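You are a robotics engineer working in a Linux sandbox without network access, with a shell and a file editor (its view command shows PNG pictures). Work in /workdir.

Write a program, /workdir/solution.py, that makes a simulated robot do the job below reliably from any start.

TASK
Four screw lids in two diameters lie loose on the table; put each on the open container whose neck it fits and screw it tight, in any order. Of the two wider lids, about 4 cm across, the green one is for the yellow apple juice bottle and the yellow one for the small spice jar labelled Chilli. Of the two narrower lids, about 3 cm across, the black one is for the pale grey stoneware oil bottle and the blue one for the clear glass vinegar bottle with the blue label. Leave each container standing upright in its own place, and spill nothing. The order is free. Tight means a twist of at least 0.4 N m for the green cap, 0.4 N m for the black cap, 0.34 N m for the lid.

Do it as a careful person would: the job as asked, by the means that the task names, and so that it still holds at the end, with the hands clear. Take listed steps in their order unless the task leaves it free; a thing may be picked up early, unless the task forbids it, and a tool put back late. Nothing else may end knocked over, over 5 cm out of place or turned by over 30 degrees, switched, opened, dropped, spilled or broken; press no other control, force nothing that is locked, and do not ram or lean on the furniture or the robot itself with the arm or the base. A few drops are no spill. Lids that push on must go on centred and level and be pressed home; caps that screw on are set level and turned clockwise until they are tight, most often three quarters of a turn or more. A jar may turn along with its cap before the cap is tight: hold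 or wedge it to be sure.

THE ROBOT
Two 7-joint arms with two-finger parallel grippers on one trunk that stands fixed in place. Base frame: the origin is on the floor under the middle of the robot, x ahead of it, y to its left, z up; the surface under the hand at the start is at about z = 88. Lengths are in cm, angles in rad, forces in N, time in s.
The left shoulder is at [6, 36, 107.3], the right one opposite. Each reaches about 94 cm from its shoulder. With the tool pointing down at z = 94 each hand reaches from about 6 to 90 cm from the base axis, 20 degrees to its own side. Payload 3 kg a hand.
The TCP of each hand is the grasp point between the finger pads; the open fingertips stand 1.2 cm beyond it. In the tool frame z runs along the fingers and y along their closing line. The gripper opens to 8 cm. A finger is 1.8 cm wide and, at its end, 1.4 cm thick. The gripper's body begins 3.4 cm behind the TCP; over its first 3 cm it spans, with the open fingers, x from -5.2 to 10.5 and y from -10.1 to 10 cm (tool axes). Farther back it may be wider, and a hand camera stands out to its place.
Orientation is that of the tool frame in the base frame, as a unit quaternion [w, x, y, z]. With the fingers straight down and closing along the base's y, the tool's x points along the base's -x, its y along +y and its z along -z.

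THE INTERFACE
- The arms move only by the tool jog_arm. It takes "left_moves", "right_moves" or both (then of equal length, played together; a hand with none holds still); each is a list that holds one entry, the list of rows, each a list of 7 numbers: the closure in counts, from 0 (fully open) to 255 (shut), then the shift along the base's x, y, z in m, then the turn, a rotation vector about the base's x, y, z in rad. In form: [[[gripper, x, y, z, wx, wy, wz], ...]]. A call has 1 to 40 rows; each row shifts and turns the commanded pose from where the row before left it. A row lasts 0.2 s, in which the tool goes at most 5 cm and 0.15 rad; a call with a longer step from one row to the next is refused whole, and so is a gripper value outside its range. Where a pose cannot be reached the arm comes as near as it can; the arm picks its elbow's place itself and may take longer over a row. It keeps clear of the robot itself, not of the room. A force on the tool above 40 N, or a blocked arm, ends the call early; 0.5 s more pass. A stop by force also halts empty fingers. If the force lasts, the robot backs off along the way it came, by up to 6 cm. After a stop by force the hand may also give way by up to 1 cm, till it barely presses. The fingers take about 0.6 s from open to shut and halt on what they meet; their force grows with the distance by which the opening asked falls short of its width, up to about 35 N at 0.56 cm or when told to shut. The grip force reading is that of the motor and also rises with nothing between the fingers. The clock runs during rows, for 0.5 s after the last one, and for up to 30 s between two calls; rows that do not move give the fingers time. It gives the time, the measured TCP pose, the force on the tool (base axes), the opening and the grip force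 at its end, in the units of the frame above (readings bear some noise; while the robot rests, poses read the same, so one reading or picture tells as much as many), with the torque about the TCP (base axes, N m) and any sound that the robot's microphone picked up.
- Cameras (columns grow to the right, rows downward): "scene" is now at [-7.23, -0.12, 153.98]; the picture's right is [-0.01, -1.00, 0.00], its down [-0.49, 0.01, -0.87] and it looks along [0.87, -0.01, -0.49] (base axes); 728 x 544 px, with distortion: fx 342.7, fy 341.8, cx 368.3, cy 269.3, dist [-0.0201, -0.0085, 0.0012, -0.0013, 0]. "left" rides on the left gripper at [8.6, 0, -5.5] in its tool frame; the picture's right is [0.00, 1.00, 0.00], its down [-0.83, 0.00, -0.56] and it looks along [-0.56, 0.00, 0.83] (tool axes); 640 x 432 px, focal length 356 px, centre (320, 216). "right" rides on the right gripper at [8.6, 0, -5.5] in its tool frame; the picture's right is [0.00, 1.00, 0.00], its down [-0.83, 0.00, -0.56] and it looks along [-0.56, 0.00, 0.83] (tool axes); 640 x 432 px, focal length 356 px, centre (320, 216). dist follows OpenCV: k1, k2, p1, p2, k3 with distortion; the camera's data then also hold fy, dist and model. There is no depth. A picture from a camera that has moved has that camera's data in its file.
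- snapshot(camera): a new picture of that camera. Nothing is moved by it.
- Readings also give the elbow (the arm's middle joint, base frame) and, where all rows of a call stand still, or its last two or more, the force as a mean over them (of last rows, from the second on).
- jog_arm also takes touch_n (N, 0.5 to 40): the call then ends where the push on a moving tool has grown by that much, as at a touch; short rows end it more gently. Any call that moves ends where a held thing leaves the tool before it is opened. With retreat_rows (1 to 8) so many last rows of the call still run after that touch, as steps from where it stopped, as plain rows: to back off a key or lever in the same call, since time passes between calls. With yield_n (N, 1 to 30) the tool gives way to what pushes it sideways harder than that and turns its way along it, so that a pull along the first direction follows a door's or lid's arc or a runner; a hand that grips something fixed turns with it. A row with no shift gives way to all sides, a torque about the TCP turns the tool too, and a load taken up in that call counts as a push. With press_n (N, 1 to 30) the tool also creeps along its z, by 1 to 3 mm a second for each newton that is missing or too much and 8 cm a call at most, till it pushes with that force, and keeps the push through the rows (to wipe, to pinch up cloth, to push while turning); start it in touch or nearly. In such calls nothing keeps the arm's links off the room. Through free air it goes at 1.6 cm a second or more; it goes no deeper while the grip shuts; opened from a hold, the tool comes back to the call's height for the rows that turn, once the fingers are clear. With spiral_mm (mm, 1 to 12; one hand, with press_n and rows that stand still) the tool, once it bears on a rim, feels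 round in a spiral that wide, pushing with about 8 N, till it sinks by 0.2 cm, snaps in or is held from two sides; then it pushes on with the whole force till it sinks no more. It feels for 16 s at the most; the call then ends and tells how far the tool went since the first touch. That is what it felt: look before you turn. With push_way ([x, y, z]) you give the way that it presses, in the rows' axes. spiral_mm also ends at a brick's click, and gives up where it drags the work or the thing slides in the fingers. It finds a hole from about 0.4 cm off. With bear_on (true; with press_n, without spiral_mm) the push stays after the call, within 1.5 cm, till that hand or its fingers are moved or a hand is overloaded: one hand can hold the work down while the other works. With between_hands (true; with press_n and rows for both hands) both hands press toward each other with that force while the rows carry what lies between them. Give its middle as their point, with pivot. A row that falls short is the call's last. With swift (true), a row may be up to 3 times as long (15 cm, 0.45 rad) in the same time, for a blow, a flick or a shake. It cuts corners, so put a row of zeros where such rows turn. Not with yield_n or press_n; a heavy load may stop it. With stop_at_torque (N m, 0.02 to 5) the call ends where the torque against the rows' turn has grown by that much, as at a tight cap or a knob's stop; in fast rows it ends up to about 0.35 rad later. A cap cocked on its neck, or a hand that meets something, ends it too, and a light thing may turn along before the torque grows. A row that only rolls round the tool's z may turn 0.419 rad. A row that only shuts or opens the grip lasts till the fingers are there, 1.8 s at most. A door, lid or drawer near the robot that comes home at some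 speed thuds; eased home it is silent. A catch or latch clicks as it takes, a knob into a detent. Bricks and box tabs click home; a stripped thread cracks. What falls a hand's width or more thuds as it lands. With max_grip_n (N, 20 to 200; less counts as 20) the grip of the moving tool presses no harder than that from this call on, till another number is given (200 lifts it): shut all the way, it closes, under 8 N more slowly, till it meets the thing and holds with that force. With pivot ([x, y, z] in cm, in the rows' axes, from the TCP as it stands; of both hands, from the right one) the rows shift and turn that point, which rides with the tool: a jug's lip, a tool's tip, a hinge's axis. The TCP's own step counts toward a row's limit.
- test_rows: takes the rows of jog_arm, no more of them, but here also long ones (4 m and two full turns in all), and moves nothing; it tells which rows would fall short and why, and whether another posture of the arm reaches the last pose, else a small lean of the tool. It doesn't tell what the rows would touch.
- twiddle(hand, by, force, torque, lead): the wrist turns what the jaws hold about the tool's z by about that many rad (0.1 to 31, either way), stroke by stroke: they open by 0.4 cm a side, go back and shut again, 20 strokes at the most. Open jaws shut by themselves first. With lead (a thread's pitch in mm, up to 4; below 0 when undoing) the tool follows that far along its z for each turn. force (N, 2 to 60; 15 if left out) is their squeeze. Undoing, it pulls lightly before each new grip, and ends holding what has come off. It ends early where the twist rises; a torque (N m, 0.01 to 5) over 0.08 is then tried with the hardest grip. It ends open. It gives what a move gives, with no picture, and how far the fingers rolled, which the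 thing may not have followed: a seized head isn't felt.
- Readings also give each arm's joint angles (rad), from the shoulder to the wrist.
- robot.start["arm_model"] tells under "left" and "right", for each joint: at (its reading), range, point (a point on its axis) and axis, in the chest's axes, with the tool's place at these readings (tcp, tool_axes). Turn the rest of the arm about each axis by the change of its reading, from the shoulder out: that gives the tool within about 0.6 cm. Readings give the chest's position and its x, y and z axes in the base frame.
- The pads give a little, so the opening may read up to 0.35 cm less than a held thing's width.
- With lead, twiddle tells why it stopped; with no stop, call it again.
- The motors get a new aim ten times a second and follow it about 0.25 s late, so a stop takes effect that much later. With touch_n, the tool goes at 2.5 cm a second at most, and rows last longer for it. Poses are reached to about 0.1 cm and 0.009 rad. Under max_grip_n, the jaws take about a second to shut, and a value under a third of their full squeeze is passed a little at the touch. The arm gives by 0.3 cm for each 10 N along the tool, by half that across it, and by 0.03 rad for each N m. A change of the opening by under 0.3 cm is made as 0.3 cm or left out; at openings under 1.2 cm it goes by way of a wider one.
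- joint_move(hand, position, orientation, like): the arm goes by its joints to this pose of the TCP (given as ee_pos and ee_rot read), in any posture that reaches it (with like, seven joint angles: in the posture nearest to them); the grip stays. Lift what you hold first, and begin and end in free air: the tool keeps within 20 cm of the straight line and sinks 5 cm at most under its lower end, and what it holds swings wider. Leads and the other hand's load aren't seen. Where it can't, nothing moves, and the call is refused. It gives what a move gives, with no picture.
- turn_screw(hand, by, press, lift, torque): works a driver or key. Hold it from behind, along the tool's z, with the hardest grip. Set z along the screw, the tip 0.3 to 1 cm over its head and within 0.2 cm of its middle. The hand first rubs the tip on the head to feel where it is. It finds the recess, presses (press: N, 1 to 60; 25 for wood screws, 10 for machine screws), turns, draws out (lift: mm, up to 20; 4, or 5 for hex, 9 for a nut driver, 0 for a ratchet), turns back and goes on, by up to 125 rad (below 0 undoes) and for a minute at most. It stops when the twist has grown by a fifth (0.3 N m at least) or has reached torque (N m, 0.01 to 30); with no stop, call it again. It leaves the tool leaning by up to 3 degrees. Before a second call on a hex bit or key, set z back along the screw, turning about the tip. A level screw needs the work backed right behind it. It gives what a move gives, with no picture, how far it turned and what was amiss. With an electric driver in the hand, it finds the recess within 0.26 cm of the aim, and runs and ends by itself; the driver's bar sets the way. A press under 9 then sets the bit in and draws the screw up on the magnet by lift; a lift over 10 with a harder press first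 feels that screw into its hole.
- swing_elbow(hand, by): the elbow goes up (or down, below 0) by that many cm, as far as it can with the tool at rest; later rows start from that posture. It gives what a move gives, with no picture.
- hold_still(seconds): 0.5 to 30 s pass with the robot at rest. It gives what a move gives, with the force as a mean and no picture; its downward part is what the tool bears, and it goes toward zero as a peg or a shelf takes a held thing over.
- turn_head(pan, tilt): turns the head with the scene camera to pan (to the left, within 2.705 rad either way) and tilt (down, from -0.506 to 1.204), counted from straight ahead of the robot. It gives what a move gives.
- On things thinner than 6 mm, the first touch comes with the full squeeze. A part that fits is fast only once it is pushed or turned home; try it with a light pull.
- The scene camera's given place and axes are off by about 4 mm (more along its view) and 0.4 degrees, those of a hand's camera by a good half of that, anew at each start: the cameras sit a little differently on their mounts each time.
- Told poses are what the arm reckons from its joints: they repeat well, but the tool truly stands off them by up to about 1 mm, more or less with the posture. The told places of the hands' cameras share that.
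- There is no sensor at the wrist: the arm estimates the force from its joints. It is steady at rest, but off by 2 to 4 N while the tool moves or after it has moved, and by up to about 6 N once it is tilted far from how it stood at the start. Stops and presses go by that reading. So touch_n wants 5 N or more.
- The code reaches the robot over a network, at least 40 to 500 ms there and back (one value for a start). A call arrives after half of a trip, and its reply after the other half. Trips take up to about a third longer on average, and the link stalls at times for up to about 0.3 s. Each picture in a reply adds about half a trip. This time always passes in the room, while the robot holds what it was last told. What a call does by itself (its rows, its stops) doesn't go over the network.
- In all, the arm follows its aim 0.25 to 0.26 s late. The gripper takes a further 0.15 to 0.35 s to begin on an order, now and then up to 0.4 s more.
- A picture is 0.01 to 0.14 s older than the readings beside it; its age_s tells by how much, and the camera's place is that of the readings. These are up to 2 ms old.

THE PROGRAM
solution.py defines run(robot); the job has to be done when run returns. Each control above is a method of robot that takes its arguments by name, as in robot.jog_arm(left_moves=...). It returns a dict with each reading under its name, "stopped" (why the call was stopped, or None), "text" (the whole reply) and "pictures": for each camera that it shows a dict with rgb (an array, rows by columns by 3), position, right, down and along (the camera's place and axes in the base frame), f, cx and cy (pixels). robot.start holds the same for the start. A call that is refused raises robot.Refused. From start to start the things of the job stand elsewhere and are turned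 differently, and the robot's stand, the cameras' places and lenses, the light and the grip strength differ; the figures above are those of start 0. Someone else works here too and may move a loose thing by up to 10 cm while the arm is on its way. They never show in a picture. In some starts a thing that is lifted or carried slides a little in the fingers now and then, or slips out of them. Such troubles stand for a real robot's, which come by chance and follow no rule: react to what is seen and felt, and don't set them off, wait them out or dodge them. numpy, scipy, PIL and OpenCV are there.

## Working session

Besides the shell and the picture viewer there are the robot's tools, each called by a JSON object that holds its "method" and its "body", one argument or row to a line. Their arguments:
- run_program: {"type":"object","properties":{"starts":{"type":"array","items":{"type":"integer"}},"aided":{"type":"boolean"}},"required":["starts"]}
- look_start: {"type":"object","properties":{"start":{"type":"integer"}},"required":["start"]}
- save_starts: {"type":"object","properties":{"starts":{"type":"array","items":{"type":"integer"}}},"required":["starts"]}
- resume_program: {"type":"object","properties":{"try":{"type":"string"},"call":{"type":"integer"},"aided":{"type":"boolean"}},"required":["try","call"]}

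Start 0 reads:
t: 0.0
left_ee_pos: [60.52, 16.48, 125.78]
left_ee_rot: [0.0, 0.0, 1.0, -0.001]
left_ft_force: [0.0, 0.0, 0.0]
left_wrist_torque: [0.0, 0.0, 0.0]
left_grip_width: 8.0
left_grasp_force: 0.1
left_joint angles: [0.25, 0.079, 0.098, 1.491, -0.007, 1.573, 0.349]
left_elbow: [16.2, 32.61, 138.21]
right_ee_pos: [53.39, -22.11, 133.17]
right_ee_rot: [0.0, 0.001, 1.0, 0.0]
right_ft_force: [0.0, 0.0, 0.0]
right_wrist_torque: [0.0, 0.0, 0.0]
right_grip_width: 8.0
right_grasp_force: 0.1
right_joint angles: [0.169, -0.134, 0.105, 1.546, 0.014, 1.728, 0.276]
right_elbow: [9.7, -34.51, 139.69]
chest position: [0.01, -0.02, 107.3]
chest axes: [[1.0, -0.0002, 0.0], [0.0002, 1.0, 0.0], [0.0, 0.0, 1.0]]
head pan, tilt: [-0.014, 0.515]
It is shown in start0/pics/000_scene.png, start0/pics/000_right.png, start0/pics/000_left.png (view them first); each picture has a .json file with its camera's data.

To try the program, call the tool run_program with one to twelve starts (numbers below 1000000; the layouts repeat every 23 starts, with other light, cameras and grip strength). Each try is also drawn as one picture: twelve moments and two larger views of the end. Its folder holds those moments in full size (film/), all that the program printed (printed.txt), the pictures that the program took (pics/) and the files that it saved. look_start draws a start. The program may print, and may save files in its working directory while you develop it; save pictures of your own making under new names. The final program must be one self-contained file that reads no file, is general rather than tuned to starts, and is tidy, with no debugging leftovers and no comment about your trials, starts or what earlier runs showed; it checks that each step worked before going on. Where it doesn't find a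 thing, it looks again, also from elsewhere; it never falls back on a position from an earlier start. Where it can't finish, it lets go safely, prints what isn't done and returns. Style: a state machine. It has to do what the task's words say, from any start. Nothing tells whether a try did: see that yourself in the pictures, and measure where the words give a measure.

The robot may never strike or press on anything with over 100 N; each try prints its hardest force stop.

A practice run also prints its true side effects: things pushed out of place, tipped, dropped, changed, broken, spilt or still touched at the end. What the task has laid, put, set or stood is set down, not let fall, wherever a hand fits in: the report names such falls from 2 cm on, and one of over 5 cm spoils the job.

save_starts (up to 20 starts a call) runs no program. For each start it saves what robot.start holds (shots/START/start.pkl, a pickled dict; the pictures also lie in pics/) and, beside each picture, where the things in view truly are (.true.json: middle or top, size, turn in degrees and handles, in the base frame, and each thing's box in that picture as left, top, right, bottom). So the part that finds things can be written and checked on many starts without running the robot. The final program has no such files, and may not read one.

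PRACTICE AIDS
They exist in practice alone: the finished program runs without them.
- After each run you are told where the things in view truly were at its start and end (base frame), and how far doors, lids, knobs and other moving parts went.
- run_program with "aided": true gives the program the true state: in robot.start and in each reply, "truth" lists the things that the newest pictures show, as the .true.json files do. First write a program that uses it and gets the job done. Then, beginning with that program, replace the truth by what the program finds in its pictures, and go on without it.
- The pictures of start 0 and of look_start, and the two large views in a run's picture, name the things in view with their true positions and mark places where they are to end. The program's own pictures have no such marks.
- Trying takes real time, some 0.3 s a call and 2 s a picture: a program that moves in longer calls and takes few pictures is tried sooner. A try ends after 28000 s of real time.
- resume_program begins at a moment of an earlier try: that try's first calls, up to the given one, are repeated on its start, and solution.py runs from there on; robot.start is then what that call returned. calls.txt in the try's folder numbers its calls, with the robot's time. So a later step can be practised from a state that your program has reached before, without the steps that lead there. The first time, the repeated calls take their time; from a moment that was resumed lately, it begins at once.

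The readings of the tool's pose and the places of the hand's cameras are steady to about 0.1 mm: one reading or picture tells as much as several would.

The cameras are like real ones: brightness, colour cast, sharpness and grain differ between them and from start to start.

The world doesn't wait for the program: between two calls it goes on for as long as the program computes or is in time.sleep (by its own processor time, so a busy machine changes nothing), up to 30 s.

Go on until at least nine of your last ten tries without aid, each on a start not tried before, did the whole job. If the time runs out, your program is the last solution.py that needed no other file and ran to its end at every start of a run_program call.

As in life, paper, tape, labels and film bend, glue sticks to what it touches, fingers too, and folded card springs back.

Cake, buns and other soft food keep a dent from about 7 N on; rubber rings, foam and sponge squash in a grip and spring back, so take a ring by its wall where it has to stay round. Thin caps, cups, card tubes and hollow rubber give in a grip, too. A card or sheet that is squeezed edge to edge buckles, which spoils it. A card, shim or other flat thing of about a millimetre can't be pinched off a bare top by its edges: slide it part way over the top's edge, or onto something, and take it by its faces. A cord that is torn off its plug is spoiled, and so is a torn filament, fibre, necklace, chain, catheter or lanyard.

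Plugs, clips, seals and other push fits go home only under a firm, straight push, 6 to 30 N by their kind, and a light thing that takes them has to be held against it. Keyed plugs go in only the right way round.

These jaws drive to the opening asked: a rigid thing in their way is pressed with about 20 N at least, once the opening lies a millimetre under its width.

```bash
cd /workdir; ls -laR . | head -50; cat start0/pics/*.json | head -150; nproc; free -g; python3 -c "import cv2, scipy, numpy; print(cv2.__version__, scipy.__version__, numpy.__version__)"; python3 --version
```

```text
.:
total 16
drwxr-xr-x  4 agent agent 4096 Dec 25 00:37 .
drwxr-xr-x 22 root  root  4096 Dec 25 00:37 ..
drwxr-xr-x  2 agent agent 4096 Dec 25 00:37 pics
drwxr-xr-x  3 agent agent 4096 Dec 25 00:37 start0

./pics:
total 8
drwxr-xr-x 2 agent agent 4096 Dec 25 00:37 .
drwxr-xr-x 4 agent agent 4096 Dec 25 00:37 ..

./start0:
total 12
drwxr-xr-x 3 agent agent 4096 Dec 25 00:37 .
drwxr-xr-x 4 agent agent 4096 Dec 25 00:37 ..
drwxr-xr-x 2 agent agent 4096 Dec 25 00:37 pics

./start0/pics:
total 1380
drwxr-xr-x 2 agent agent   4096 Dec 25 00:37 .
drwxr-xr-x 3 agent agent   4096 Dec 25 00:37 ..
-rw-r--r-- 1 agent agent    193 Jan  1  1970 000_left.json
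-rw-r--r-- 1 agent agent 376827 Jan  1  1970 000_left.png
-rw-r--r-- 1 agent agent    196 Jan  1  1970 000_right.json
-rw-r--r-- 1 agent agent 398542 Jan  1  1970 000_right.png
-rw-r--r-- 1 agent agent    277 Jan  1  1970 000_scene.json
-rw-r--r-- 1 agent agent 612114 Jan  1  1970 000_scene.png
{"position": [51.96, 16.43, 131.25], "right": [-0.0003, 1.0, -0.0021], "down": [0.828, 0.0014, 0.5606], "along": [0.5606, -0.0016, -0.828], "f": 356.5, "cx": 320.0, "cy": 216.0, "age_s": 0.036}{"position": [44.84, -22.03, 138.68], "right": [0.0018, 1.0, -0.0019], "down": [0.8281, -0.0005, 0.5606], "along": [0.5606, -0.0025, -0.8281], "f": 356.5, "cx": 320.0, "cy": 216.0, "age_s": 0.027}{"position": [-7.23, -0.12, 153.98], "right": [-0.0133, -0.9999, 0.0], "down": [-0.4931, 0.0066, -0.8699], "along": [0.8699, -0.0116, -0.4932], "f": 342.7, "cx": 368.3, "cy": 269.3, "fy": 341.8, "dist": [-0.0201, -0.0085, 0.0012, -0.0013, 0], "model": "radial", "age_s": 0.043}2
               total        used        free      shared  buff/cache   available
Mem:               3           0           3           0           0           3
Swap:              0           0           0
4.12.0 1.16.1 2.3.5
Python 3.13.15
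```

View /workdir/start0/pics/000_scene.png

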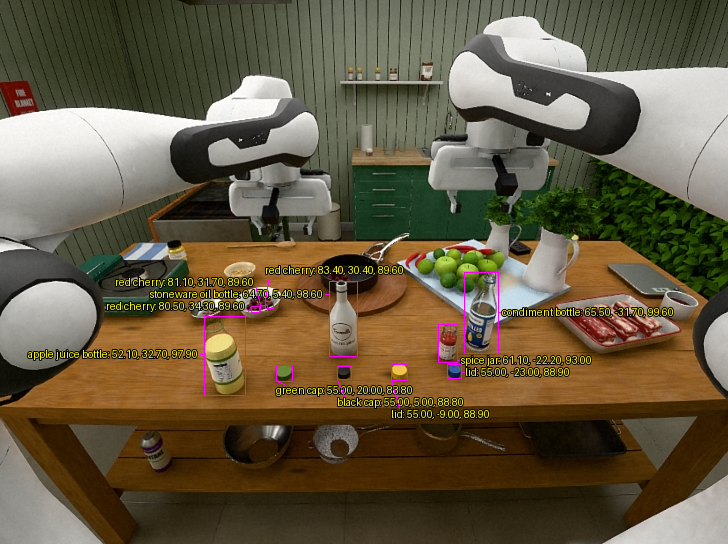

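View /workdir/start0/pics/000_right.png

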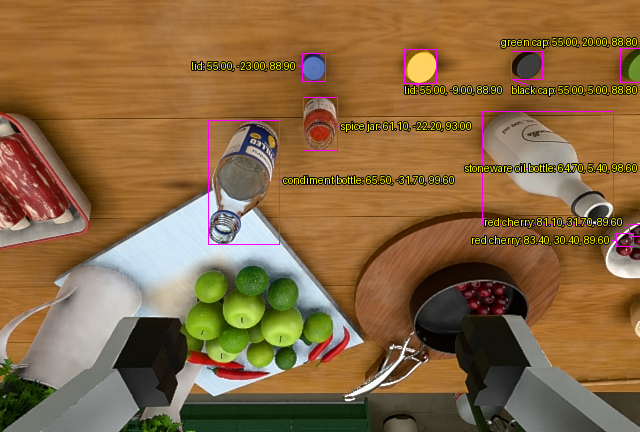

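View /workdir/start0/pics/000_left.png

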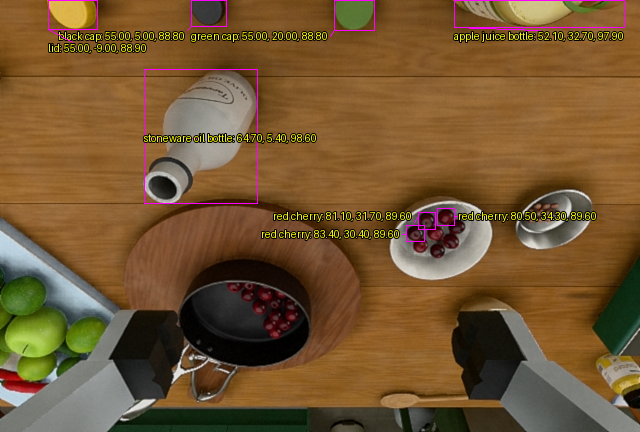

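{"method": "save_starts", "body": {
  "starts": [0,1,2,3,4,5,6,7,8,9,10,11,12,13,14,15,16,17,18,19]
}}

```text
shots/0: start.pkl, pics/000_scene.true.json, pics/000_right.true.json, pics/000_left.true.json
shots/1: start.pkl, pics/000_scene.true.json, pics/000_right.true.json, pics/000_left.true.json
shots/2: start.pkl, pics/000_scene.true.json, pics/000_right.true.json, pics/000_left.true.json
shots/3: start.pkl, pics/000_scene.true.json, pics/000_right.true.json, pics/000_left.true.json
shots/4: start.pkl, pics/000_scene.true.json, pics/000_right.true.json, pics/000_left.true.json
shots/5: start.pkl, pics/000_scene.true.json, pics/000_right.true.json, pics/000_left.true.json
shots/6: start.pkl, pics/000_scene.true.json, pics/000_right.true.json, pics/000_left.true.json
shots/7: start.pkl, pics/000_scene.true.json, pics/000_right.true.json, pics/000_left.true.json
shots/8: start.pkl, pics/000_scene.true.json, pics/000_right.true.json, pics/000_left.true.json
shots/9: start.pkl, pics/000_scene.true.json, pics/000_right.true.json, pics/000_left.true.json
shots/10: start.pkl, pics/000_scene.true.json, pics/000_right.true.json, pics/000_left.true.json
shots/11: start.pkl, pics/000_scene.true.json, pics/000_right.true.json, pics/000_left.true.json
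shots/12: start.pkl, pics/000_scene.true.json, pics/000_right.true.json, pics/000_left.true.json
shots/13: start.pkl, pics/000_scene.true.json, pics/000_right.true.json, pics/000_left.true.json
shots/14: start.pkl, pics/000_scene.true.json, pics/000_right.true.json, pics/000_left.true.json
shots/15: start.pkl, pics/000_scene.true.json, pics/000_right.true.json, pics/000_left.true.json
shots/16: start.pkl, pics/000_scene.true.json, pics/000_right.true.json, pics/000_left.true.json
shots/17: start.pkl, pics/000_scene.true.json, pics/000_right.true.json, pics/000_left.true.json
shots/18: start.pkl, pics/000_scene.true.json, pics/000_right.true.json, pics/000_left.true.json
shots/19: start.pkl, pics/000_scene.true.json, pics/000_right.true.json, pics/000_left.true.json
```

{"method": "save_starts", "body": {
  "starts": [20,21,22,23,24,25,26,27,28,29,30,31,32,33,34,35,36,37,38,39]
}}

```text
shots/20: start.pkl, pics/000_scene.true.json, pics/000_right.true.json, pics/000_left.true.json
shots/21: start.pkl, pics/000_scene.true.json, pics/000_right.true.json, pics/000_left.true.json
shots/22: start.pkl, pics/000_scene.true.json, pics/000_right.true.json, pics/000_left.true.json
shots/23: start.pkl, pics/000_scene.true.json, pics/000_right.true.json, pics/000_left.true.json
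shots/24: start.pkl, pics/000_scene.true.json, pics/000_right.true.json, pics/000_left.true.json
shots/25: start.pkl, pics/000_scene.true.json, pics/000_right.true.json, pics/000_left.true.json
shots/26: start.pkl, pics/000_scene.true.json, pics/000_right.true.json, pics/000_left.true.json
shots/27: start.pkl, pics/000_scene.true.json, pics/000_right.true.json, pics/000_left.true.json
shots/28: start.pkl, pics/000_scene.true.json, pics/000_right.true.json, pics/000_left.true.json
shots/29: start.pkl, pics/000_scene.true.json, pics/000_right.true.json, pics/000_left.true.json
shots/30: start.pkl, pics/000_scene.true.json, pics/000_right.true.json, pics/000_left.true.json
shots/31: start.pkl, pics/000_scene.true.json, pics/000_right.true.json, pics/000_left.true.json
shots/32: start.pkl, pics/000_scene.true.json, pics/000_right.true.json, pics/000_left.true.json
shots/33: start.pkl, pics/000_scene.true.json, pics/000_right.true.json, pics/000_left.true.json
shots/34: start.pkl, pics/000_scene.true.json, pics/000_right.true.json, pics/000_left.true.json
shots/35: start.pkl, pics/000_scene.true.json, pics/000_right.true.json, pics/000_left.true.json
shots/36: start.pkl, pics/000_scene.true.json, pics/000_right.true.json, pics/000_left.true.json
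shots/37: start.pkl, pics/000_scene.true.json, pics/000_right.true.json, pics/000_left.true.json
shots/38: start.pkl, pics/000_scene.true.json, pics/000_right.true.json, pics/000_left.true.json
shots/39: start.pkl, pics/000_scene.true.json, pics/000_right.true.json, pics/000_left.true.json
```

```bash
cd /workdir; ls -R shots/0; cat shots/0/pics/000_scene.true.json; echo; python3 -c "
import pickle
d=pickle.load(open('shots/0/start.pkl','rb'))
for k,v in d.items():
    if k=='pictures':
        for c,p in v.items(): print(c,{a:(b if a!='rgb' else b.shape) for a,b in p.items()})
    else: print(k,repr(v))
"
```

```text
shots/0:
pics
start.pkl

shots/0/pics:
000_left.json
000_left.png
000_left.true.json
000_right.json
000_right.png
000_right.true.json
000_scene.json
000_scene.png
000_scene.true.json
{"time_s": 0.0, "things": [{"name": "apple juice bottle", "centre": [52.1, 32.7, 97.9], "size": [6.8, 6.8, 19.8], "yaw": 63.0, "tilt": 0, "foot_top_z": [88.0, 107.8], "box": [204, 316, 245, 395]}, {"name": "stoneware oil bottle", "centre": [64.7, 5.4, 98.6], "size": [7.2, 7.2, 21.3], "yaw": -95.0, "tilt": 0, "foot_top_z": [88.0, 109.3], "box": [329, 281, 357, 356]}, {"name": "condiment bottle", "centre": [65.5, -31.7, 99.6], "size": [6.6, 6.6, 23.3], "yaw": -151.0, "tilt": 0, "foot_top_z": [88.0, 111.3], "box": [464, 272, 498, 353]}, {"name": "spice jar", "centre": [61.1, -22.2, 93.0], "size": [4.3, 4.3, 10.0], "yaw": -138.0, "tilt": 0, "foot_top_z": [88.0, 98.0], "box": [438, 324, 457, 362]}, {"name": "green cap", "centre": [55.0, 20.0, 88.8], "size": [4.0, 4.0, 1.6], "yaw": -90.0, "tilt": 0, "foot_top_z": [88.0, 89.6], "box": [276, 365, 292, 381]}, {"name": "black cap", "centre": [55.0, 5.0, 88.8], "size": [3.2, 3.2, 1.6], "yaw": -90.0, "tilt": 0, "foot_top_z": [88.0, 89.6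], "box": [337, 366, 351, 379]}, {"name": "lid", "centre": [55.0, -23.0, 88.9], "size": [3.2, 3.2, 1.8], "yaw": -90.0, "tilt": 0, "foot_top_z": [88.0, 89.8], "box": [447, 364, 461, 378]}, {"name": "red cherry", "centre": [81.1, 31.7, 89.6], "size": [2.4, 2.3, 2.1], "yaw": -149.0, "tilt": 8, "foot_top_z": [88.4, 90.8], "box": [260, 305, 267, 311]}, {"name": "lid", "centre": [55.0, -9.0, 88.9], "size": [3.9, 3.9, 1.8], "yaw": -90.0, "tilt": 0, "foot_top_z": [88.0, 89.8], "box": [391, 364, 407, 380]}, {"name": "red cherry", "centre": [83.4, 30.4, 89.6], "size": [2.4, 2.3, 2.1], "yaw": -90.0, "tilt": 26, "foot_top_z": [88.2, 91.1], "box": [265, 301, 273, 308]}, {"name": "red cherry", "centre": [80.5, 34.3, 89.6], "size": [2.4, 2.3, 2.0], "yaw": 160.0, "tilt": 26, "foot_top_z": [88.2, 91.0], "box": [251, 306, 259, 312]}]}
stopped None
text 't: 0.0\nleft_ee_pos: [60.52, 16.48, 125.78]\nleft_ee_rot: [0.0, 0.0, 1.0, -0.001]\nleft_ft_force: [0.0, 0.0, 0.0]\nleft_wrist_torque: [0.0, 0.0, 0.0]\nleft_grip_width: 8.0\nleft_grasp_force: 0.1\nleft_joint angles: [0.25, 0.079, 0.098, 1.491, -0.007, 1.573, 0.349]\nleft_elbow: [16.2, 32.61, 138.21]\nright_ee_pos: [53.39, -22.11, 133.17]\nright_ee_rot: [0.0, 0.001, 1.0, 0.0]\nright_ft_force: [0.0, 0.0, 0.0]\nright_wrist_torque: [0.0, 0.0, 0.0]\nright_grip_width: 8.0\nright_grasp_force: 0.1\nright_joint angles: [0.169, -0.134, 0.105, 1.546, 0.014, 1.728, 0.276]\nright_elbow: [9.7, -34.51, 139.69]\nchest position: [0.01, -0.02, 107.3]\nchest axes: [[1.0, -0.0002, 0.0], [0.0002, 1.0, 0.0], [0.0, 0.0, 1.0]]\nhead pan, tilt: [-0.014, 0.515]'
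t 0.0
left_ee_pos [60.52, 16.48, 125.78]
left_ee_rot [0.0, 0.0, 1.0, -0.001]
left_ft_force [0.0, 0.0, 0.0]
left_wrist_torque [0.0, 0.0, 0.0]
left_grip_width 8.0
left_grasp_force 0.1
left_joint angles [0.25, 0.079, 0.098, 1.491, -0.007, 1.573, 0.349]
left_elbow [16.2, 32.61, 138.21]
right_ee_pos [53.39, -22.11, 133.17]
right_ee_rot [0.0, 0.001, 1.0, 0.0]
right_ft_force [0.0, 0.0, 0.0]
right_wrist_torque [0.0, 0.0, 0.0]
right_grip_width 8.0
right_grasp_force 0.1
right_joint angles [0.169, -0.134, 0.105, 1.546, 0.014, 1.728, 0.276]
right_elbow [9.7, -34.51, 139.69]
chest position [0.01, -0.02, 107.3]
chest axes [[1.0, -0.0002, 0.0], [0.0002, 1.0, 0.0], [0.0, 0.0, 1.0]]
head pan, tilt [-0.014, 0.515]
scene {'position': array([-7.2300e+00, -1.2000e-01,  1.5398e+02]), 'right': array([-0.0133, -0.9999,  0.    ]), 'down': array([-0.4931,  0.0066, -0.8699]), 'along': array([ 0.8699, -0.0116, -0.4932]), 'f': 342.7, 'cx': 368.3, 'cy': 269.3, 'fy': 341.8, 'dist': array([-0.0201, -0.0085,  0.0012, -0.0013,  0.    ]), 'model': 'radial', 'age_s': 0.043, 'rgb': (544, 728, 3)}
right {'position': array([ 44.84, -22.03, 138.68]), 'right': array([ 0.0018,  1.    , -0.0019]), 'down': array([ 8.281e-01, -5.000e-04,  5.606e-01]), 'along': array([ 0.5606, -0.0025, -0.8281]), 'f': 356.5, 'cx': 320.0, 'cy': 216.0, 'age_s': 0.027, 'rgb': (432, 640, 3)}
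left {'position': array([ 51.96,  16.43, 131.25]), 'right': array([-3.0e-04,  1.0e+00, -2.1e-03]), 'down': array([0.828 , 0.0014, 0.5606]), 'along': array([ 0.5606, -0.0016, -0.828 ]), 'f': 356.5, 'cx': 320.0, 'cy': 216.0, 'age_s': 0.036, 'rgb': (432, 640, 3)}
arm_model {'left': {'at': [0.25028, 0.07906, 0.09844, 1.49016, -0.00663, 1.57272, 0.34941], 'range': [[-2.86234, 2.86234], [-1.72788, 1.72788], [-2.86234, 2.86234], [0.10472, 3.03687], [-2.86234, 2.86234], [-0.57596, 3.12414], [-3.64774, 2.07694]], 'point': [[6.0, 36.0, 0.0], [6.0, 36.0, 0.0], [8.42, 35.38, 31.5], [16.15, 32.57, 30.85], [52.25, 19.52, 39.18], [52.25, 19.52, 39.18], [60.51, 16.51, 28.48]], 'axis': [[0.0, 0.0, -1.0], [0.2478, 0.9688, 0.0], [-0.0766, 0.0196, -0.9969], [0.3414, 0.9399, -0.0078], [-0.9399, 0.3414, -0.002], [0.3414, 0.9399, -0.0011], [0.0003, 0.0011, 1.0]], 'slides': [False, False, False, False, False, False, False], 'tcp': [60.51, 16.5, 18.48], 'tool_axes': [[-1.0, -0.0009, 0.0003], [-0.0009, 1.0, -0.0011], [-0.0003, -0.0011, -1.0]]}, 'right': {'at': [0.16912, -0.13439, 0.10402, 1.54706, 0.01344, 1.72875, 0.27559], 'range': [[-2.86234, 2.86234], [-1.72788, 1.72788], [-2.86234, 2.86234], [0.10472, 3.03687], [-2.86234, 2.86234], [-0.57596, 3.12414], [-3.64774, 2.07694]], 'point': [[6.0, -36.0, 0.0], [6.0, -36.0, 0.0], [1.83, -36.71, 31.32], [9.7, -34.5, 32.41], [44.93, -24.46, 46.57], [44.93, -24.46, 46.57], [53.4, -22.08, 35.87]], 'axis': [[0.0, 0.0, 1.0], [-0.1683, 0.9857, 0.0], [-0.132, -0.0225, 0.991], [-0.2689, 0.9631, -0.0139], [0.9507, 0.2677, 0.1566], [-0.271, 0.9626, -0.0006], [-0.0005, -0.0008, -1.0]], 'slides': [False, False, False, False, False, False, False], 'tcp': [53.39, -22.09, 25.87], 'tool_axes': [[-1.0, 0.0011, 0.0005], [0.0011, 1.0, -0.0008], [-0.0005, -0.0008, -1.0]]}}
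```

```bash
cd /workdir; mkdir -p dev out; cat > dev/list.py <<'E'
import json,pickle
for s in range(40):
    d=pickle.load(open(f'shots/{s}/start.pkl','rb'))
    t=json.load(open(f'shots/{s}/pics/000_scene.true.json'))
    print(s,'L',d['left_ee_pos'],'R',d['right_ee_pos'],d['chest position'],d['head pan, tilt'], d['pictures']['scene']['position'], d['pictures']['scene']['f'], d['pictures']['left']['f'])
    print('   ',' | '.join(f"{x['name'][:9]} {x['centre'][0]},{x['centre'][1]} {x['size'][0]}x{x['size'][2]} z{x['foot_top_z'][0]}" for x in t['things'] if 'cherry' not in x['name']))
E
python3 dev/list.py
python3 - <<'E'
from PIL import Image
import pickle
for k in range(2):
    W=Image.new('RGB',(728*3,330*4))
    for i in range(12):
        s=k*12+i
        im=Image.fromarray(pickle.load(open(f'/workdir/shots/{s}/start.pkl','rb'))['pictures']['scene']['rgb']).crop((0,150,728,480))
        W.paste(im,((i%3)*728,(i//3)*330))
    W.save(f'/workdir/out/scenes{k}.png')
E
```

```text
0 L [60.52, 16.48, 125.78] R [53.39, -22.11, 133.17] [0.01, -0.02, 107.3] [-0.014, 0.515] [-7.2300e+00 -1.2000e-01  1.5398e+02] 342.7 356.5
    apple jui 52.1,32.7 6.8x19.8 z88.0 | stoneware 64.7,5.4 7.2x21.3 z88.0 | condiment 65.5,-31.7 6.6x23.3 z88.0 | spice jar 61.1,-22.2 4.3x10.0 z88.0 | green cap 55.0,20.0 4.0x1.6 z88.0 | black cap 55.0,5.0 3.2x1.6 z88.0 | lid 55.0,-23.0 3.2x1.8 z88.0 | lid 55.0,-9.0 3.9x1.8 z88.0
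1 L [57.82, 30.82, 133.21] R [54.31, -27.63, 134.98] [-0.01, -0.0, 107.31] [-0.005, 0.808] [-8.2900e+00 -4.0000e-02  1.5143e+02] 387.9 356.5
    apple jui 54.5,34.2 6.8x19.8 z88.0 | stoneware 60.2,5.6 7.2x21.3 z88.0 | condiment 53.0,-34.8 6.6x23.3 z88.0 | spice jar 49.1,-12.2 4.3x10.0 z88.0
2 L [47.02, 12.1, 131.67] R [50.62, -33.63, 130.97] [0.0, 0.01, 107.3] [-0.283, 0.808] [ -8.6   -2.26 151.44] 357.2 356.5
    apple jui 60.8,17.3 6.8x19.8 z88.0 | stoneware 61.7,2.6 7.2x21.3 z88.0 | condiment 59.9,-41.3 6.6x23.3 z88.0 | spice jar 56.6,-15.5 4.3x10.0 z88.0 | lid 50.0,-23.0 3.2x1.8 z88.0 | black cap 50.0,5.0 3.2x1.6 z88.0 | green cap 50.0,20.0 4.0x1.6 z88.0
3 L [51.32, 21.29, 134.45] R [50.82, -16.49, 134.93] [0.0, 0.01, 107.31] [-0.105, 0.52] [ -7.3   -0.97 153.93] 382.0 356.5
    apple jui 61.5,28.4 6.8x19.8 z88.0 | stoneware 56.8,13.3 7.2x21.3 z88.0 | condiment 56.7,-31.8 6.6x23.3 z88.0 | spice jar 56.1,-16.6 4.3x10.0 z88.0
4 L [56.14, 33.57, 131.5] R [46.93, -12.2, 128.44] [0.01, -0.01, 107.3] [0.04, 0.822] [ -8.36   0.33 151.32] 378.2 356.5
    apple jui 54.5,39.1 6.8x19.8 z88.0 | stoneware 58.6,22.9 7.2x21.3 z88.0 | condiment 54.8,-28.1 6.6x23.3 z88.0 | spice jar 45.1,2.1 4.3x10.0 z88.0 | lid 50.0,-18.0 3.2x1.8 z88.0 | lid 50.0,-4.0 3.9x1.8 z88.0 | green cap 50.0,25.0 4.0x1.6 z88.0
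5 L [61.45, 31.61, 128.66] R [49.38, -14.19, 128.04] [0.01, -0.0, 107.29] [0.031, 0.639] [ -7.59   0.27 152.86] 356.9 356.5
    apple jui 61.2,26.2 6.8x19.8 z88.0 | stoneware 57.1,16.4 7.2x21.3 z88.0 | condiment 52.9,-36.3 6.6x23.3 z88.0 | spice jar 56.1,8.8 4.3x10.0 z88.0 | lid 50.0,-18.0 3.2x1.8 z88.0 | lid 50.0,-4.0 3.9x1.8 z88.0 | green cap 50.0,25.0 4.0x1.6 z88.0
6 L [46.29, 14.53, 126.66] R [50.39, -19.0, 129.0] [0.0, 0.02, 107.31] [0.07, 0.787] [ -8.21   0.58 151.6 ] 399.5 356.5
    apple jui 45.0,30.8 6.8x19.8 z88.0 | stoneware 60.8,-8.5 7.2x21.3 z88.0 | condiment 59.1,-27.4 6.6x23.3 z88.0 | spice jar 50.8,-1.3 4.3x10.0 z88.0 | green cap 50.0,20.0 4.0x1.6 z88.0 | black cap 50.0,5.0 3.2x1.6 z88.0 | lid 50.0,-23.0 3.2x1.8 z88.0 | lid 50.0,-9.0 3.9x1.8 z88.0
7 L [47.31, 20.28, 125.56] R [46.33, -14.29, 127.04] [0.0, 0.0, 107.29] [-0.127, 0.85] [ -8.57  -1.   151.09] 320.2 356.5
    apple jui 50.2,17.3 6.8x19.8 z88.0 | stoneware 59.0,10.0 7.2x21.3 z88.0 | condiment 46.6,-26.6 6.6x23.3 z88.0 | spice jar 52.1,-1.7 4.3x10.0 z88.0 | green cap 45.0,25.0 4.0x1.6 z88.0 | black cap 45.0,10.0 3.2x1.6 z88.0 | lid 45.0,-18.0 3.2x1.8 z88.0 | lid 45.0,-4.0 3.9x1.8 z88.0
8 L [56.29, 31.79, 128.11] R [54.13, -17.25, 127.81] [-0.0, 0.01, 107.3] [0.145, 0.62] [ -7.61   1.29 153.04] 378.5 356.5
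    apple jui 46.2,46.2 6.8x19.8 z88.0 | stoneware 61.2,16.1 7.2x21.3 z88.0 | condiment 60.8,-33.4 6.6x23.3 z88.0 | spice jar 56.3,-7.4 4.3x10.0 z88.0 | lid 50.0,-13.0 3.2x1.8 z88.0 | green cap 50.0,30.0 4.0x1.6 z88.0 | lid 50.0,1.0 3.9x1.8 z88.0 | black cap 50.0,15.0 3.2x1.6 z88.0
9 L [46.64, 21.96, 125.75] R [56.44, -16.92, 128.02] [0.0, 0.0, 107.29] [-0.119, 0.628] [ -7.61  -1.04 152.96] 324.4 356.5
    apple jui 39.8,17.5 6.8x19.8 z88.0 | stoneware 54.0,28.2 7.2x21.3 z88.0 | condiment 49.0,-35.0 6.6x23.3 z88.0 | spice jar 52.4,15.8 4.3x10.0 z88.0 | green cap 45.0,25.0 4.0x1.6 z88.0 | black cap 45.0,10.0 3.2x1.6 z88.0 | lid 45.0,-18.0 3.2x1.8 z88.0 | lid 45.0,-4.0 3.9x1.8 z88.0 | lime 80.0,-29.4 6.2x5.3 z88.9
10 L [58.58, 32.92, 131.57] R [56.04, -23.39, 125.77] [0.01, 0.01, 107.3] [0.065, 0.688] [ -7.77   0.57 152.45] 402.4 356.5
    apple jui 50.4,38.0 6.8x19.8 z88.0 | stoneware 58.9,16.7 7.2x21.3 z88.0 | condiment 60.4,-27.4 6.6x23.3 z88.0 | spice jar 51.6,-15.4 4.3x10.0 z88.0 | lid 50.0,-23.0 3.2x1.8 z88.0 | lid 50.0,-9.0 3.9x1.8 z88.0
11 L [53.3, 31.13, 134.03] R [46.18, -14.94, 127.97] [-0.01, -0.0, 107.3] [0.112, 0.714] [ -7.92   0.95 152.22] 378.6 356.5
    apple jui 44.3,39.6 6.8x19.8 z88.0 | stoneware 55.8,17.3 7.2x21.3 z88.0 | condiment 52.4,-3.6 6.6x23.3 z88.0 | spice jar 51.6,-22.1 4.3x10.0 z88.0 | lid 45.0,-13.0 3.2x1.8 z88.0 | lid 45.0,1.0 3.9x1.8 z88.0
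12 L [56.96, 30.05, 134.99] R [46.25, -14.81, 135.32] [-0.01, -0.0, 107.27] [0.045, 0.812] [ -8.32   0.36 151.4 ] 318.8 356.5
    apple jui 57.5,38.5 6.8x19.8 z88.0 | stoneware 61.8,22.1 7.2x21.3 z88.0 | condiment 58.0,-39.4 6.6x23.3 z88.0 | spice jar 60.0,-11.2 4.3x10.0 z88.0
13 L [49.73, 28.1, 130.89] R [57.21, -12.89, 127.36] [-0.01, 0.01, 107.3] [0.103, 0.609] [ -7.53   0.91 153.12] 321.6 356.5
    apple jui 46.7,41.2 6.8x19.8 z88.0 | stoneware 56.2,15.7 7.2x21.3 z88.0 | condiment 40.2,-30.2 6.6x23.3 z88.0 | spice jar 51.6,-2.6 4.3x10.0 z88.0 | lid 45.0,-18.0 3.2x1.8 z88.0 | lid 45.0,-4.0 3.9x1.8 z88.0 | green cap 45.0,25.0 4.0x1.6 z88.0 | lime 80.0,-29.5 6.2x5.3 z88.9 | lime 83.3,-24.2 5.7x5.5 z88.7
14 L [55.23, 34.09, 131.84] R [50.96, -13.36, 133.95] [-0.0, -0.0, 107.29] [0.162, 0.513] [ -7.35   1.48 153.99] 359.8 356.5
    apple jui 59.6,33.1 6.8x19.8 z88.0 | stoneware 54.9,12.3 7.2x21.3 z88.0 | condiment 63.1,-21.6 6.6x23.3 z88.0 | spice jar 56.4,-1.1 4.3x10.0 z88.0 | green cap 55.0,20.0 4.0x1.6 z88.0
15 L [60.76, 30.68, 131.27] R [59.92, -31.08, 125.17] [-0.0, 0.0, 107.32] [0.059, 0.702] [ -7.83   0.51 152.32] 338.4 356.5
    apple jui 64.9,34.0 6.8x19.8 z88.0 | stoneware 62.1,6.1 7.2x21.3 z88.0 | condiment 62.0,-35.5 6.6x23.3 z88.0 | spice jar 63.9,-13.5 4.3x10.0 z88.0 | lid 55.0,-18.0 3.2x1.8 z88.0 | green cap 55.0,25.0 4.0x1.6 z88.0 | lime 90.0,-29.4 6.2x5.3 z88.9
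16 L [44.93, 33.63, 135.29] R [47.12, -11.56, 132.25] [-0.01, -0.01, 107.28] [0.075, 0.696] [ -7.82   0.64 152.36] 394.4 356.5
    apple jui 46.1,44.1 6.8x19.8 z88.0 | stoneware 56.5,23.1 7.2x21.3 z88.0 | condiment 55.4,-33.0 6.6x23.3 z88.0 | spice jar 44.6,16.2 4.3x10.0 z88.0 | lid 50.0,-13.0 3.2x1.8 z88.0 | lid 50.0,1.0 3.9x1.8 z88.0
17 L [56.71, 37.79, 132.37] R [55.72, -14.64, 125.06] [-0.02, -0.01, 107.29] [0.077, 0.761] [ -8.09   0.64 151.82] 324.4 356.5
    apple jui 60.2,36.8 6.8x19.8 z88.0 | stoneware 57.1,17.0 7.2x21.3 z88.0 | condiment 57.8,-26.0 6.6x23.3 z88.0 | spice jar 57.4,0.6 4.3x10.0 z88.0 | lid 50.0,-18.0 3.2x1.8 z88.0 | lid 50.0,-4.0 3.9x1.8 z88.0 | black cap 50.0,10.0 3.2x1.6 z88.0
18 L [50.9, 22.53, 134.15] R [49.27, -22.02, 128.58] [0.01, -0.01, 107.31] [-0.087, 0.792] [ -8.24  -0.7  151.55] 338.4 356.5
    apple jui 58.4,24.3 6.8x19.8 z88.0 | stoneware 60.3,7.9 7.2x21.3 z88.0 | condiment 57.8,-17.9 6.6x23.3 z88.0 | spice jar 46.9,-11.8 4.3x10.0 z88.0 | lid 50.0,-18.0 3.2x1.8 z88.0 | lid 50.0,-4.0 3.9x1.8 z88.0
19 L [58.67, 31.86, 128.36] R [62.5, -17.16, 126.27] [-0.0, 0.01, 107.31] [0.072, 0.555] [ -7.35   0.65 153.63] 334.5 356.5
    apple jui 53.7,44.2 6.8x19.8 z88.0 | stoneware 59.3,20.7 7.2x21.3 z88.0 | condiment 54.5,-37.5 6.6x23.3 z88.0 | spice jar 56.8,1.2 4.3x10.0 z88.0 | lid 50.0,-18.0 3.2x1.8 z88.0 | green cap 50.0,25.0 4.0x1.6 z88.0 | lid 50.0,-4.0 3.9x1.8 z88.0 | lime 85.0,-29.5 6.2x5.3 z88.9 | lime 88.3,-24.2 5.7x5.5 z88.7
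20 L [45.68, 16.52, 128.59] R [52.85, -16.37, 127.93] [-0.01, -0.0, 107.29] [-0.094, 0.623] [ -7.56  -0.83 153.01] 386.2 356.5
    apple jui 57.7,36.4 6.8x19.8 z88.0 | stoneware 56.0,14.5 7.2x21.3 z88.0 | condiment 41.2,-35.0 6.6x23.3 z88.0 | spice jar 50.1,-2.6 4.3x10.0 z88.0 | green cap 45.0,20.0 4.0x1.6 z88.0 | lid 45.0,-23.0 3.2x1.8 z88.0 | lid 45.0,-9.0 3.9x1.8 z88.0 | black cap 45.0,5.0 3.2x1.6 z88.0
21 L [45.61, 30.57, 125.18] R [47.87, -18.71, 133.01] [-0.01, 0.01, 107.3] [0.223, 0.815] [ -8.52   1.8  151.38] 316.2 356.5
    apple jui 44.2,32.0 6.8x19.8 z88.0 | stoneware 59.8,26.5 7.2x21.3 z88.0 | condiment 60.3,-16.8 6.6x23.3 z88.0 | spice jar 58.9,-8.2 4.3x10.0 z88.0 | green cap 50.0,20.0 4.0x1.6 z88.0 | lid 50.0,-23.0 3.2x1.8 z88.0 | black cap 50.0,5.0 3.2x1.6 z88.0 | lid 50.0,-9.0 3.9x1.8 z88.0
22 L [58.05, 29.4, 130.14] R [46.98, -11.96, 124.94] [0.02, -0.02, 107.3] [0.021, 0.649] [ -7.63   0.18 152.77] 367.4 356.5
    apple jui 49.1,39.8 6.8x19.8 z88.0 | stoneware 58.8,19.9 7.2x21.3 z88.0 | condiment 55.0,-30.4 6.6x23.3 z88.0 | spice jar 59.5,-21.9 4.3x10.0 z88.0 | lid 50.0,-13.0 3.2x1.8 z88.0 | lid 50.0,1.0 3.9x1.8 z88.0 | green cap 50.0,30.0 4.0x1.6 z88.0 | black cap 50.0,15.0 3.2x1.6 z88.0
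23 L [58.54, 17.31, 130.7] R [58.63, -31.62, 129.83] [0.0, -0.0, 107.29] [-0.037, 0.571] [ -7.38  -0.33 153.48] 390.9 356.5
    apple jui 52.1,32.7 6.8x19.8 z88.0 | stoneware 64.7,5.4 7.2x21.3 z88.0 | condiment 65.5,-31.7 6.6x23.3 z88.0 | spice jar 61.1,-22.2 4.3x10.0 z88.0 | lid 55.0,-23.0 3.2x1.8 z88.0 | green cap 55.0,20.0 4.0x1.6 z88.0 | black cap 55.0,5.0 3.2x1.6 z88.0
24 L [58.36, 30.85, 132.5] R [54.84, -26.33, 130.61] [0.01, -0.0, 107.3] [0.072, 0.827] [ -8.41   0.58 151.27] 321.4 356.5
    apple jui 54.5,34.2 6.8x19.8 z88.0 | stoneware 60.2,5.6 7.2x21.3 z88.0 | condiment 53.0,-34.8 6.6x23.3 z88.0 | spice jar 49.1,-12.2 4.3x10.0 z88.0 | lid 50.0,-18.0 3.2x1.8 z88.0 | green cap 50.0,25.0 4.0x1.6 z88.0
25 L [47.24, 10.96, 131.0] R [49.75, -27.01, 126.59] [0.02, -0.01, 107.31] [-0.269, 0.557] [ -7.66  -2.41 153.59] 335.4 356.5
    apple jui 60.8,17.3 6.8x19.8 z88.0 | stoneware 61.7,2.6 7.2x21.3 z88.0 | condiment 59.9,-41.3 6.6x23.3 z88.0 | spice jar 56.6,-15.5 4.3x10.0 z88.0 | lid 50.0,-23.0 3.2x1.8 z88.0 | lid 50.0,-9.0 3.9x1.8 z88.0 | black cap 50.0,5.0 3.2x1.6 z88.0 | green cap 50.0,20.0 4.0x1.6 z88.0
26 L [53.07, 22.88, 131.19] R [44.3, -19.75, 131.88] [-0.0, -0.01, 107.31] [0.044, 0.873] [ -8.63   0.34 150.92] 332.3 356.5
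    apple jui 61.5,28.4 6.8x19.8 z88.0 | stoneware 56.8,13.3 7.2x21.3 z88.0 | condiment 56.7,-31.8 6.6x23.3 z88.0 | spice jar 56.1,-16.6 4.3x10.0 z88.0 | green cap 50.0,25.0 4.0x1.6 z88.0 | lid 50.0,-18.0 3.2x1.8 z88.0 | black cap 50.0,10.0 3.2x1.6 z88.0
27 L [57.66, 31.79, 125.51] R [45.56, -16.49, 130.68] [0.01, -0.01, 107.3] [0.065, 0.677] [ -7.75   0.56 152.53] 332.0 356.5
    apple jui 54.5,39.1 6.8x19.8 z88.0 | stoneware 58.6,22.9 7.2x21.3 z88.0 | condiment 54.8,-28.1 6.6x23.3 z88.0 | spice jar 45.1,2.1 4.3x10.0 z88.0 | green cap 50.0,25.0 4.0x1.6 z88.0 | lid 50.0,-18.0 3.2x1.8 z88.0 | black cap 50.0,10.0 3.2x1.6 z88.0 | lid 50.0,-4.0 3.9x1.8 z88.0
28 L [53.9, 33.89, 132.82] R [58.4, -19.46, 130.39] [-0.02, 0.01, 107.3] [-0.117, 0.56] [ -7.4   -1.05 153.58] 394.6 356.5
    apple jui 61.2,26.2 6.8x19.8 z88.0 | stoneware 57.1,16.4 7.2x21.3 z88.0 | condiment 52.9,-36.3 6.6x23.3 z88.0 | spice jar 56.1,8.8 4.3x10.0 z88.0 | lid 50.0,-18.0 3.2x1.8 z88.0 | lid 50.0,-4.0 3.9x1.8 z88.0 | green cap 50.0,25.0 4.0x1.6 z88.0
29 L [57.92, 22.67, 130.86] R [58.83, -28.29, 126.64] [0.01, 0.01, 107.31] [0.159, 0.682] [ -7.85   1.37 152.48] 323.8 356.5
    apple jui 45.0,30.8 6.8x19.8 z88.0 | stoneware 60.8,-8.5 7.2x21.3 z88.0 | condiment 59.1,-27.4 6.6x23.3 z88.0 | spice jar 50.8,-1.3 4.3x10.0 z88.0 | lid 50.0,-23.0 3.2x1.8 z88.0 | green cap 50.0,20.0 4.0x1.6 z88.0 | lid 50.0,-9.0 3.9x1.8 z88.0 | lime 85.0,-34.5 6.2x5.3 z88.9
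30 L [53.39, 29.55, 128.03] R [46.57, -13.58, 133.05] [0.02, -0.01, 107.29] [-0.211, 0.667] [ -7.87  -1.83 152.63] 358.2 356.5
    apple jui 50.2,17.3 6.8x19.8 z88.0 | stoneware 59.0,10.0 7.2x21.3 z88.0 | condiment 46.6,-26.6 6.6x23.3 z88.0 | spice jar 52.1,-1.7 4.3x10.0 z88.0 | green cap 45.0,25.0 4.0x1.6 z88.0 | lid 45.0,-18.0 3.2x1.8 z88.0 | black cap 45.0,10.0 3.2x1.6 z88.0 | lid 45.0,-4.0 3.9x1.8 z88.0
31 L [42.75, 22.99, 135.03] R [56.59, -13.42, 126.98] [0.02, -0.0, 107.31] [0.087, 0.579] [ -7.44   0.78 153.39] 402.2 356.5
    apple jui 46.2,46.2 6.8x19.8 z88.0 | stoneware 61.2,16.1 7.2x21.3 z88.0 | condiment 60.8,-33.4 6.6x23.3 z88.0 | spice jar 56.3,-7.4 4.3x10.0 z88.0 | lid 50.0,-13.0 3.2x1.8 z88.0 | lid 50.0,1.0 3.9x1.8 z88.0
32 L [43.44, 21.59, 131.03] R [46.11, -15.09, 129.56] [0.01, -0.01, 107.31] [-0.065, 0.719] [ -7.91  -0.55 152.17] 401.0 356.5
    apple jui 39.8,17.5 6.8x19.8 z88.0 | stoneware 54.0,28.2 7.2x21.3 z88.0 | condiment 49.0,-35.0 6.6x23.3 z88.0 | spice jar 52.4,15.8 4.3x10.0 z88.0 | lid 45.0,-18.0 3.2x1.8 z88.0 | lid 45.0,-4.0 3.9x1.8 z88.0 | green cap 45.0,25.0 4.0x1.6 z88.0 | black cap 45.0,10.0 3.2x1.6 z88.0
33 L [44.36, 19.62, 129.27] R [46.33, -14.34, 134.69] [0.01, -0.01, 107.29] [0.099, 0.679] [ -7.77   0.86 152.52] 388.1 356.5
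    apple jui 50.4,38.0 6.8x19.8 z88.0 | stoneware 58.9,16.7 7.2x21.3 z88.0 | condiment 60.4,-27.4 6.6x23.3 z88.0 | spice jar 51.6,-15.4 4.3x10.0 z88.0 | green cap 50.0,20.0 4.0x1.6 z88.0 | black cap 50.0,5.0 3.2x1.6 z88.0
34 L [50.81, 33.07, 125.08] R [47.26, -10.62, 129.97] [0.0, 0.01, 107.29] [0.068, 0.634] [ -7.59   0.61 152.91] 358.6 356.5
    apple jui 44.3,39.6 6.8x19.8 z88.0 | stoneware 55.8,17.3 7.2x21.3 z88.0 | condiment 52.4,-3.6 6.6x23.3 z88.0 | spice jar 51.6,-22.1 4.3x10.0 z88.0 | green cap 45.0,30.0 4.0x1.6 z88.0 | black cap 45.0,15.0 3.2x1.6 z88.0 | lid 45.0,-13.0 3.2x1.8 z88.0 | lid 45.0,1.0 3.9x1.8 z88.0
35 L [52.34, 20.01, 129.81] R [52.58, -20.91, 125.02] [0.0, 0.02, 107.31] [-0.005, 0.824] [-8.370e+00 -4.000e-02  1.513e+02] 360.5 356.5
    apple jui 57.5,38.5 6.8x19.8 z88.0 | stoneware 61.8,22.1 7.2x21.3 z88.0 | condiment 58.0,-39.4 6.6x23.3 z88.0 | spice jar 60.0,-11.2 4.3x10.0 z88.0 | lid 50.0,-23.0 3.2x1.8 z88.0 | lid 50.0,-9.0 3.9x1.8 z88.0 | green cap 50.0,20.0 4.0x1.6 z88.0 | black cap 50.0,5.0 3.2x1.6 z88.0
36 L [58.31, 27.6, 124.47] R [50.45, -16.22, 133.56] [0.01, 0.01, 107.31] [0.072, 0.719] [ -7.9    0.61 152.18] 366.3 356.5
    apple jui 46.7,41.2 6.8x19.8 z88.0 | stoneware 56.2,15.7 7.2x21.3 z88.0 | condiment 40.2,-30.2 6.6x23.3 z88.0 | spice jar 51.6,-2.6 4.3x10.0 z88.0 | green cap 45.0,25.0 4.0x1.6 z88.0 | black cap 45.0,10.0 3.2x1.6 z88.0
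37 L [53.93, 28.51, 129.74] R [46.48, -14.22, 131.7] [-0.01, -0.02, 107.3] [0.021, 0.716] [ -7.88   0.18 152.21] 347.2 356.5
    apple jui 59.6,33.1 6.8x19.8 z88.0 | stoneware 54.9,12.3 7.2x21.3 z88.0 | condiment 63.1,-21.6 6.6x23.3 z88.0 | spice jar 56.4,-1.1 4.3x10.0 z88.0 | green cap 55.0,20.0 4.0x1.6 z88.0 | lid 55.0,-9.0 3.9x1.8 z88.0 | lid 55.0,-23.0 3.2x1.8 z88.0
38 L [61.12, 31.77, 125.37] R [47.22, -22.54, 127.61] [0.0, 0.0, 107.29] [-0.136, 0.59] [ -7.51  -1.21 153.3 ] 349.9 356.5
    apple jui 64.9,34.0 6.8x19.8 z88.0 | stoneware 62.1,6.1 7.2x21.3 z88.0 | condiment 62.0,-35.5 6.6x23.3 z88.0 | spice jar 63.9,-13.5 4.3x10.0 z88.0 | green cap 55.0,25.0 4.0x1.6 z88.0 | lid 55.0,-18.0 3.2x1.8 z88.0 | black cap 55.0,10.0 3.2x1.6 z88.0 | lid 55.0,-4.0 3.9x1.8 z88.0
39 L [42.3, 31.73, 132.73] R [55.79, -4.71, 125.75] [-0.01, 0.0, 107.31] [0.063, 0.682] [ -7.76   0.55 152.49] 315.9 356.5
    apple jui 46.1,44.1 6.8x19.8 z88.0 | stoneware 56.5,23.1 7.2x21.3 z88.0 | condiment 55.4,-33.0 6.6x23.3 z88.0 | spice jar 44.6,16.2 4.3x10.0 z88.0 | lid 50.0,1.0 3.9x1.8 z88.0 | lid 50.0,-13.0 3.2x1.8 z88.0 | black cap 50.0,15.0 3.2x1.6 z88.0 | green cap 50.0,30.0 4.0x1.6 z88.0
```

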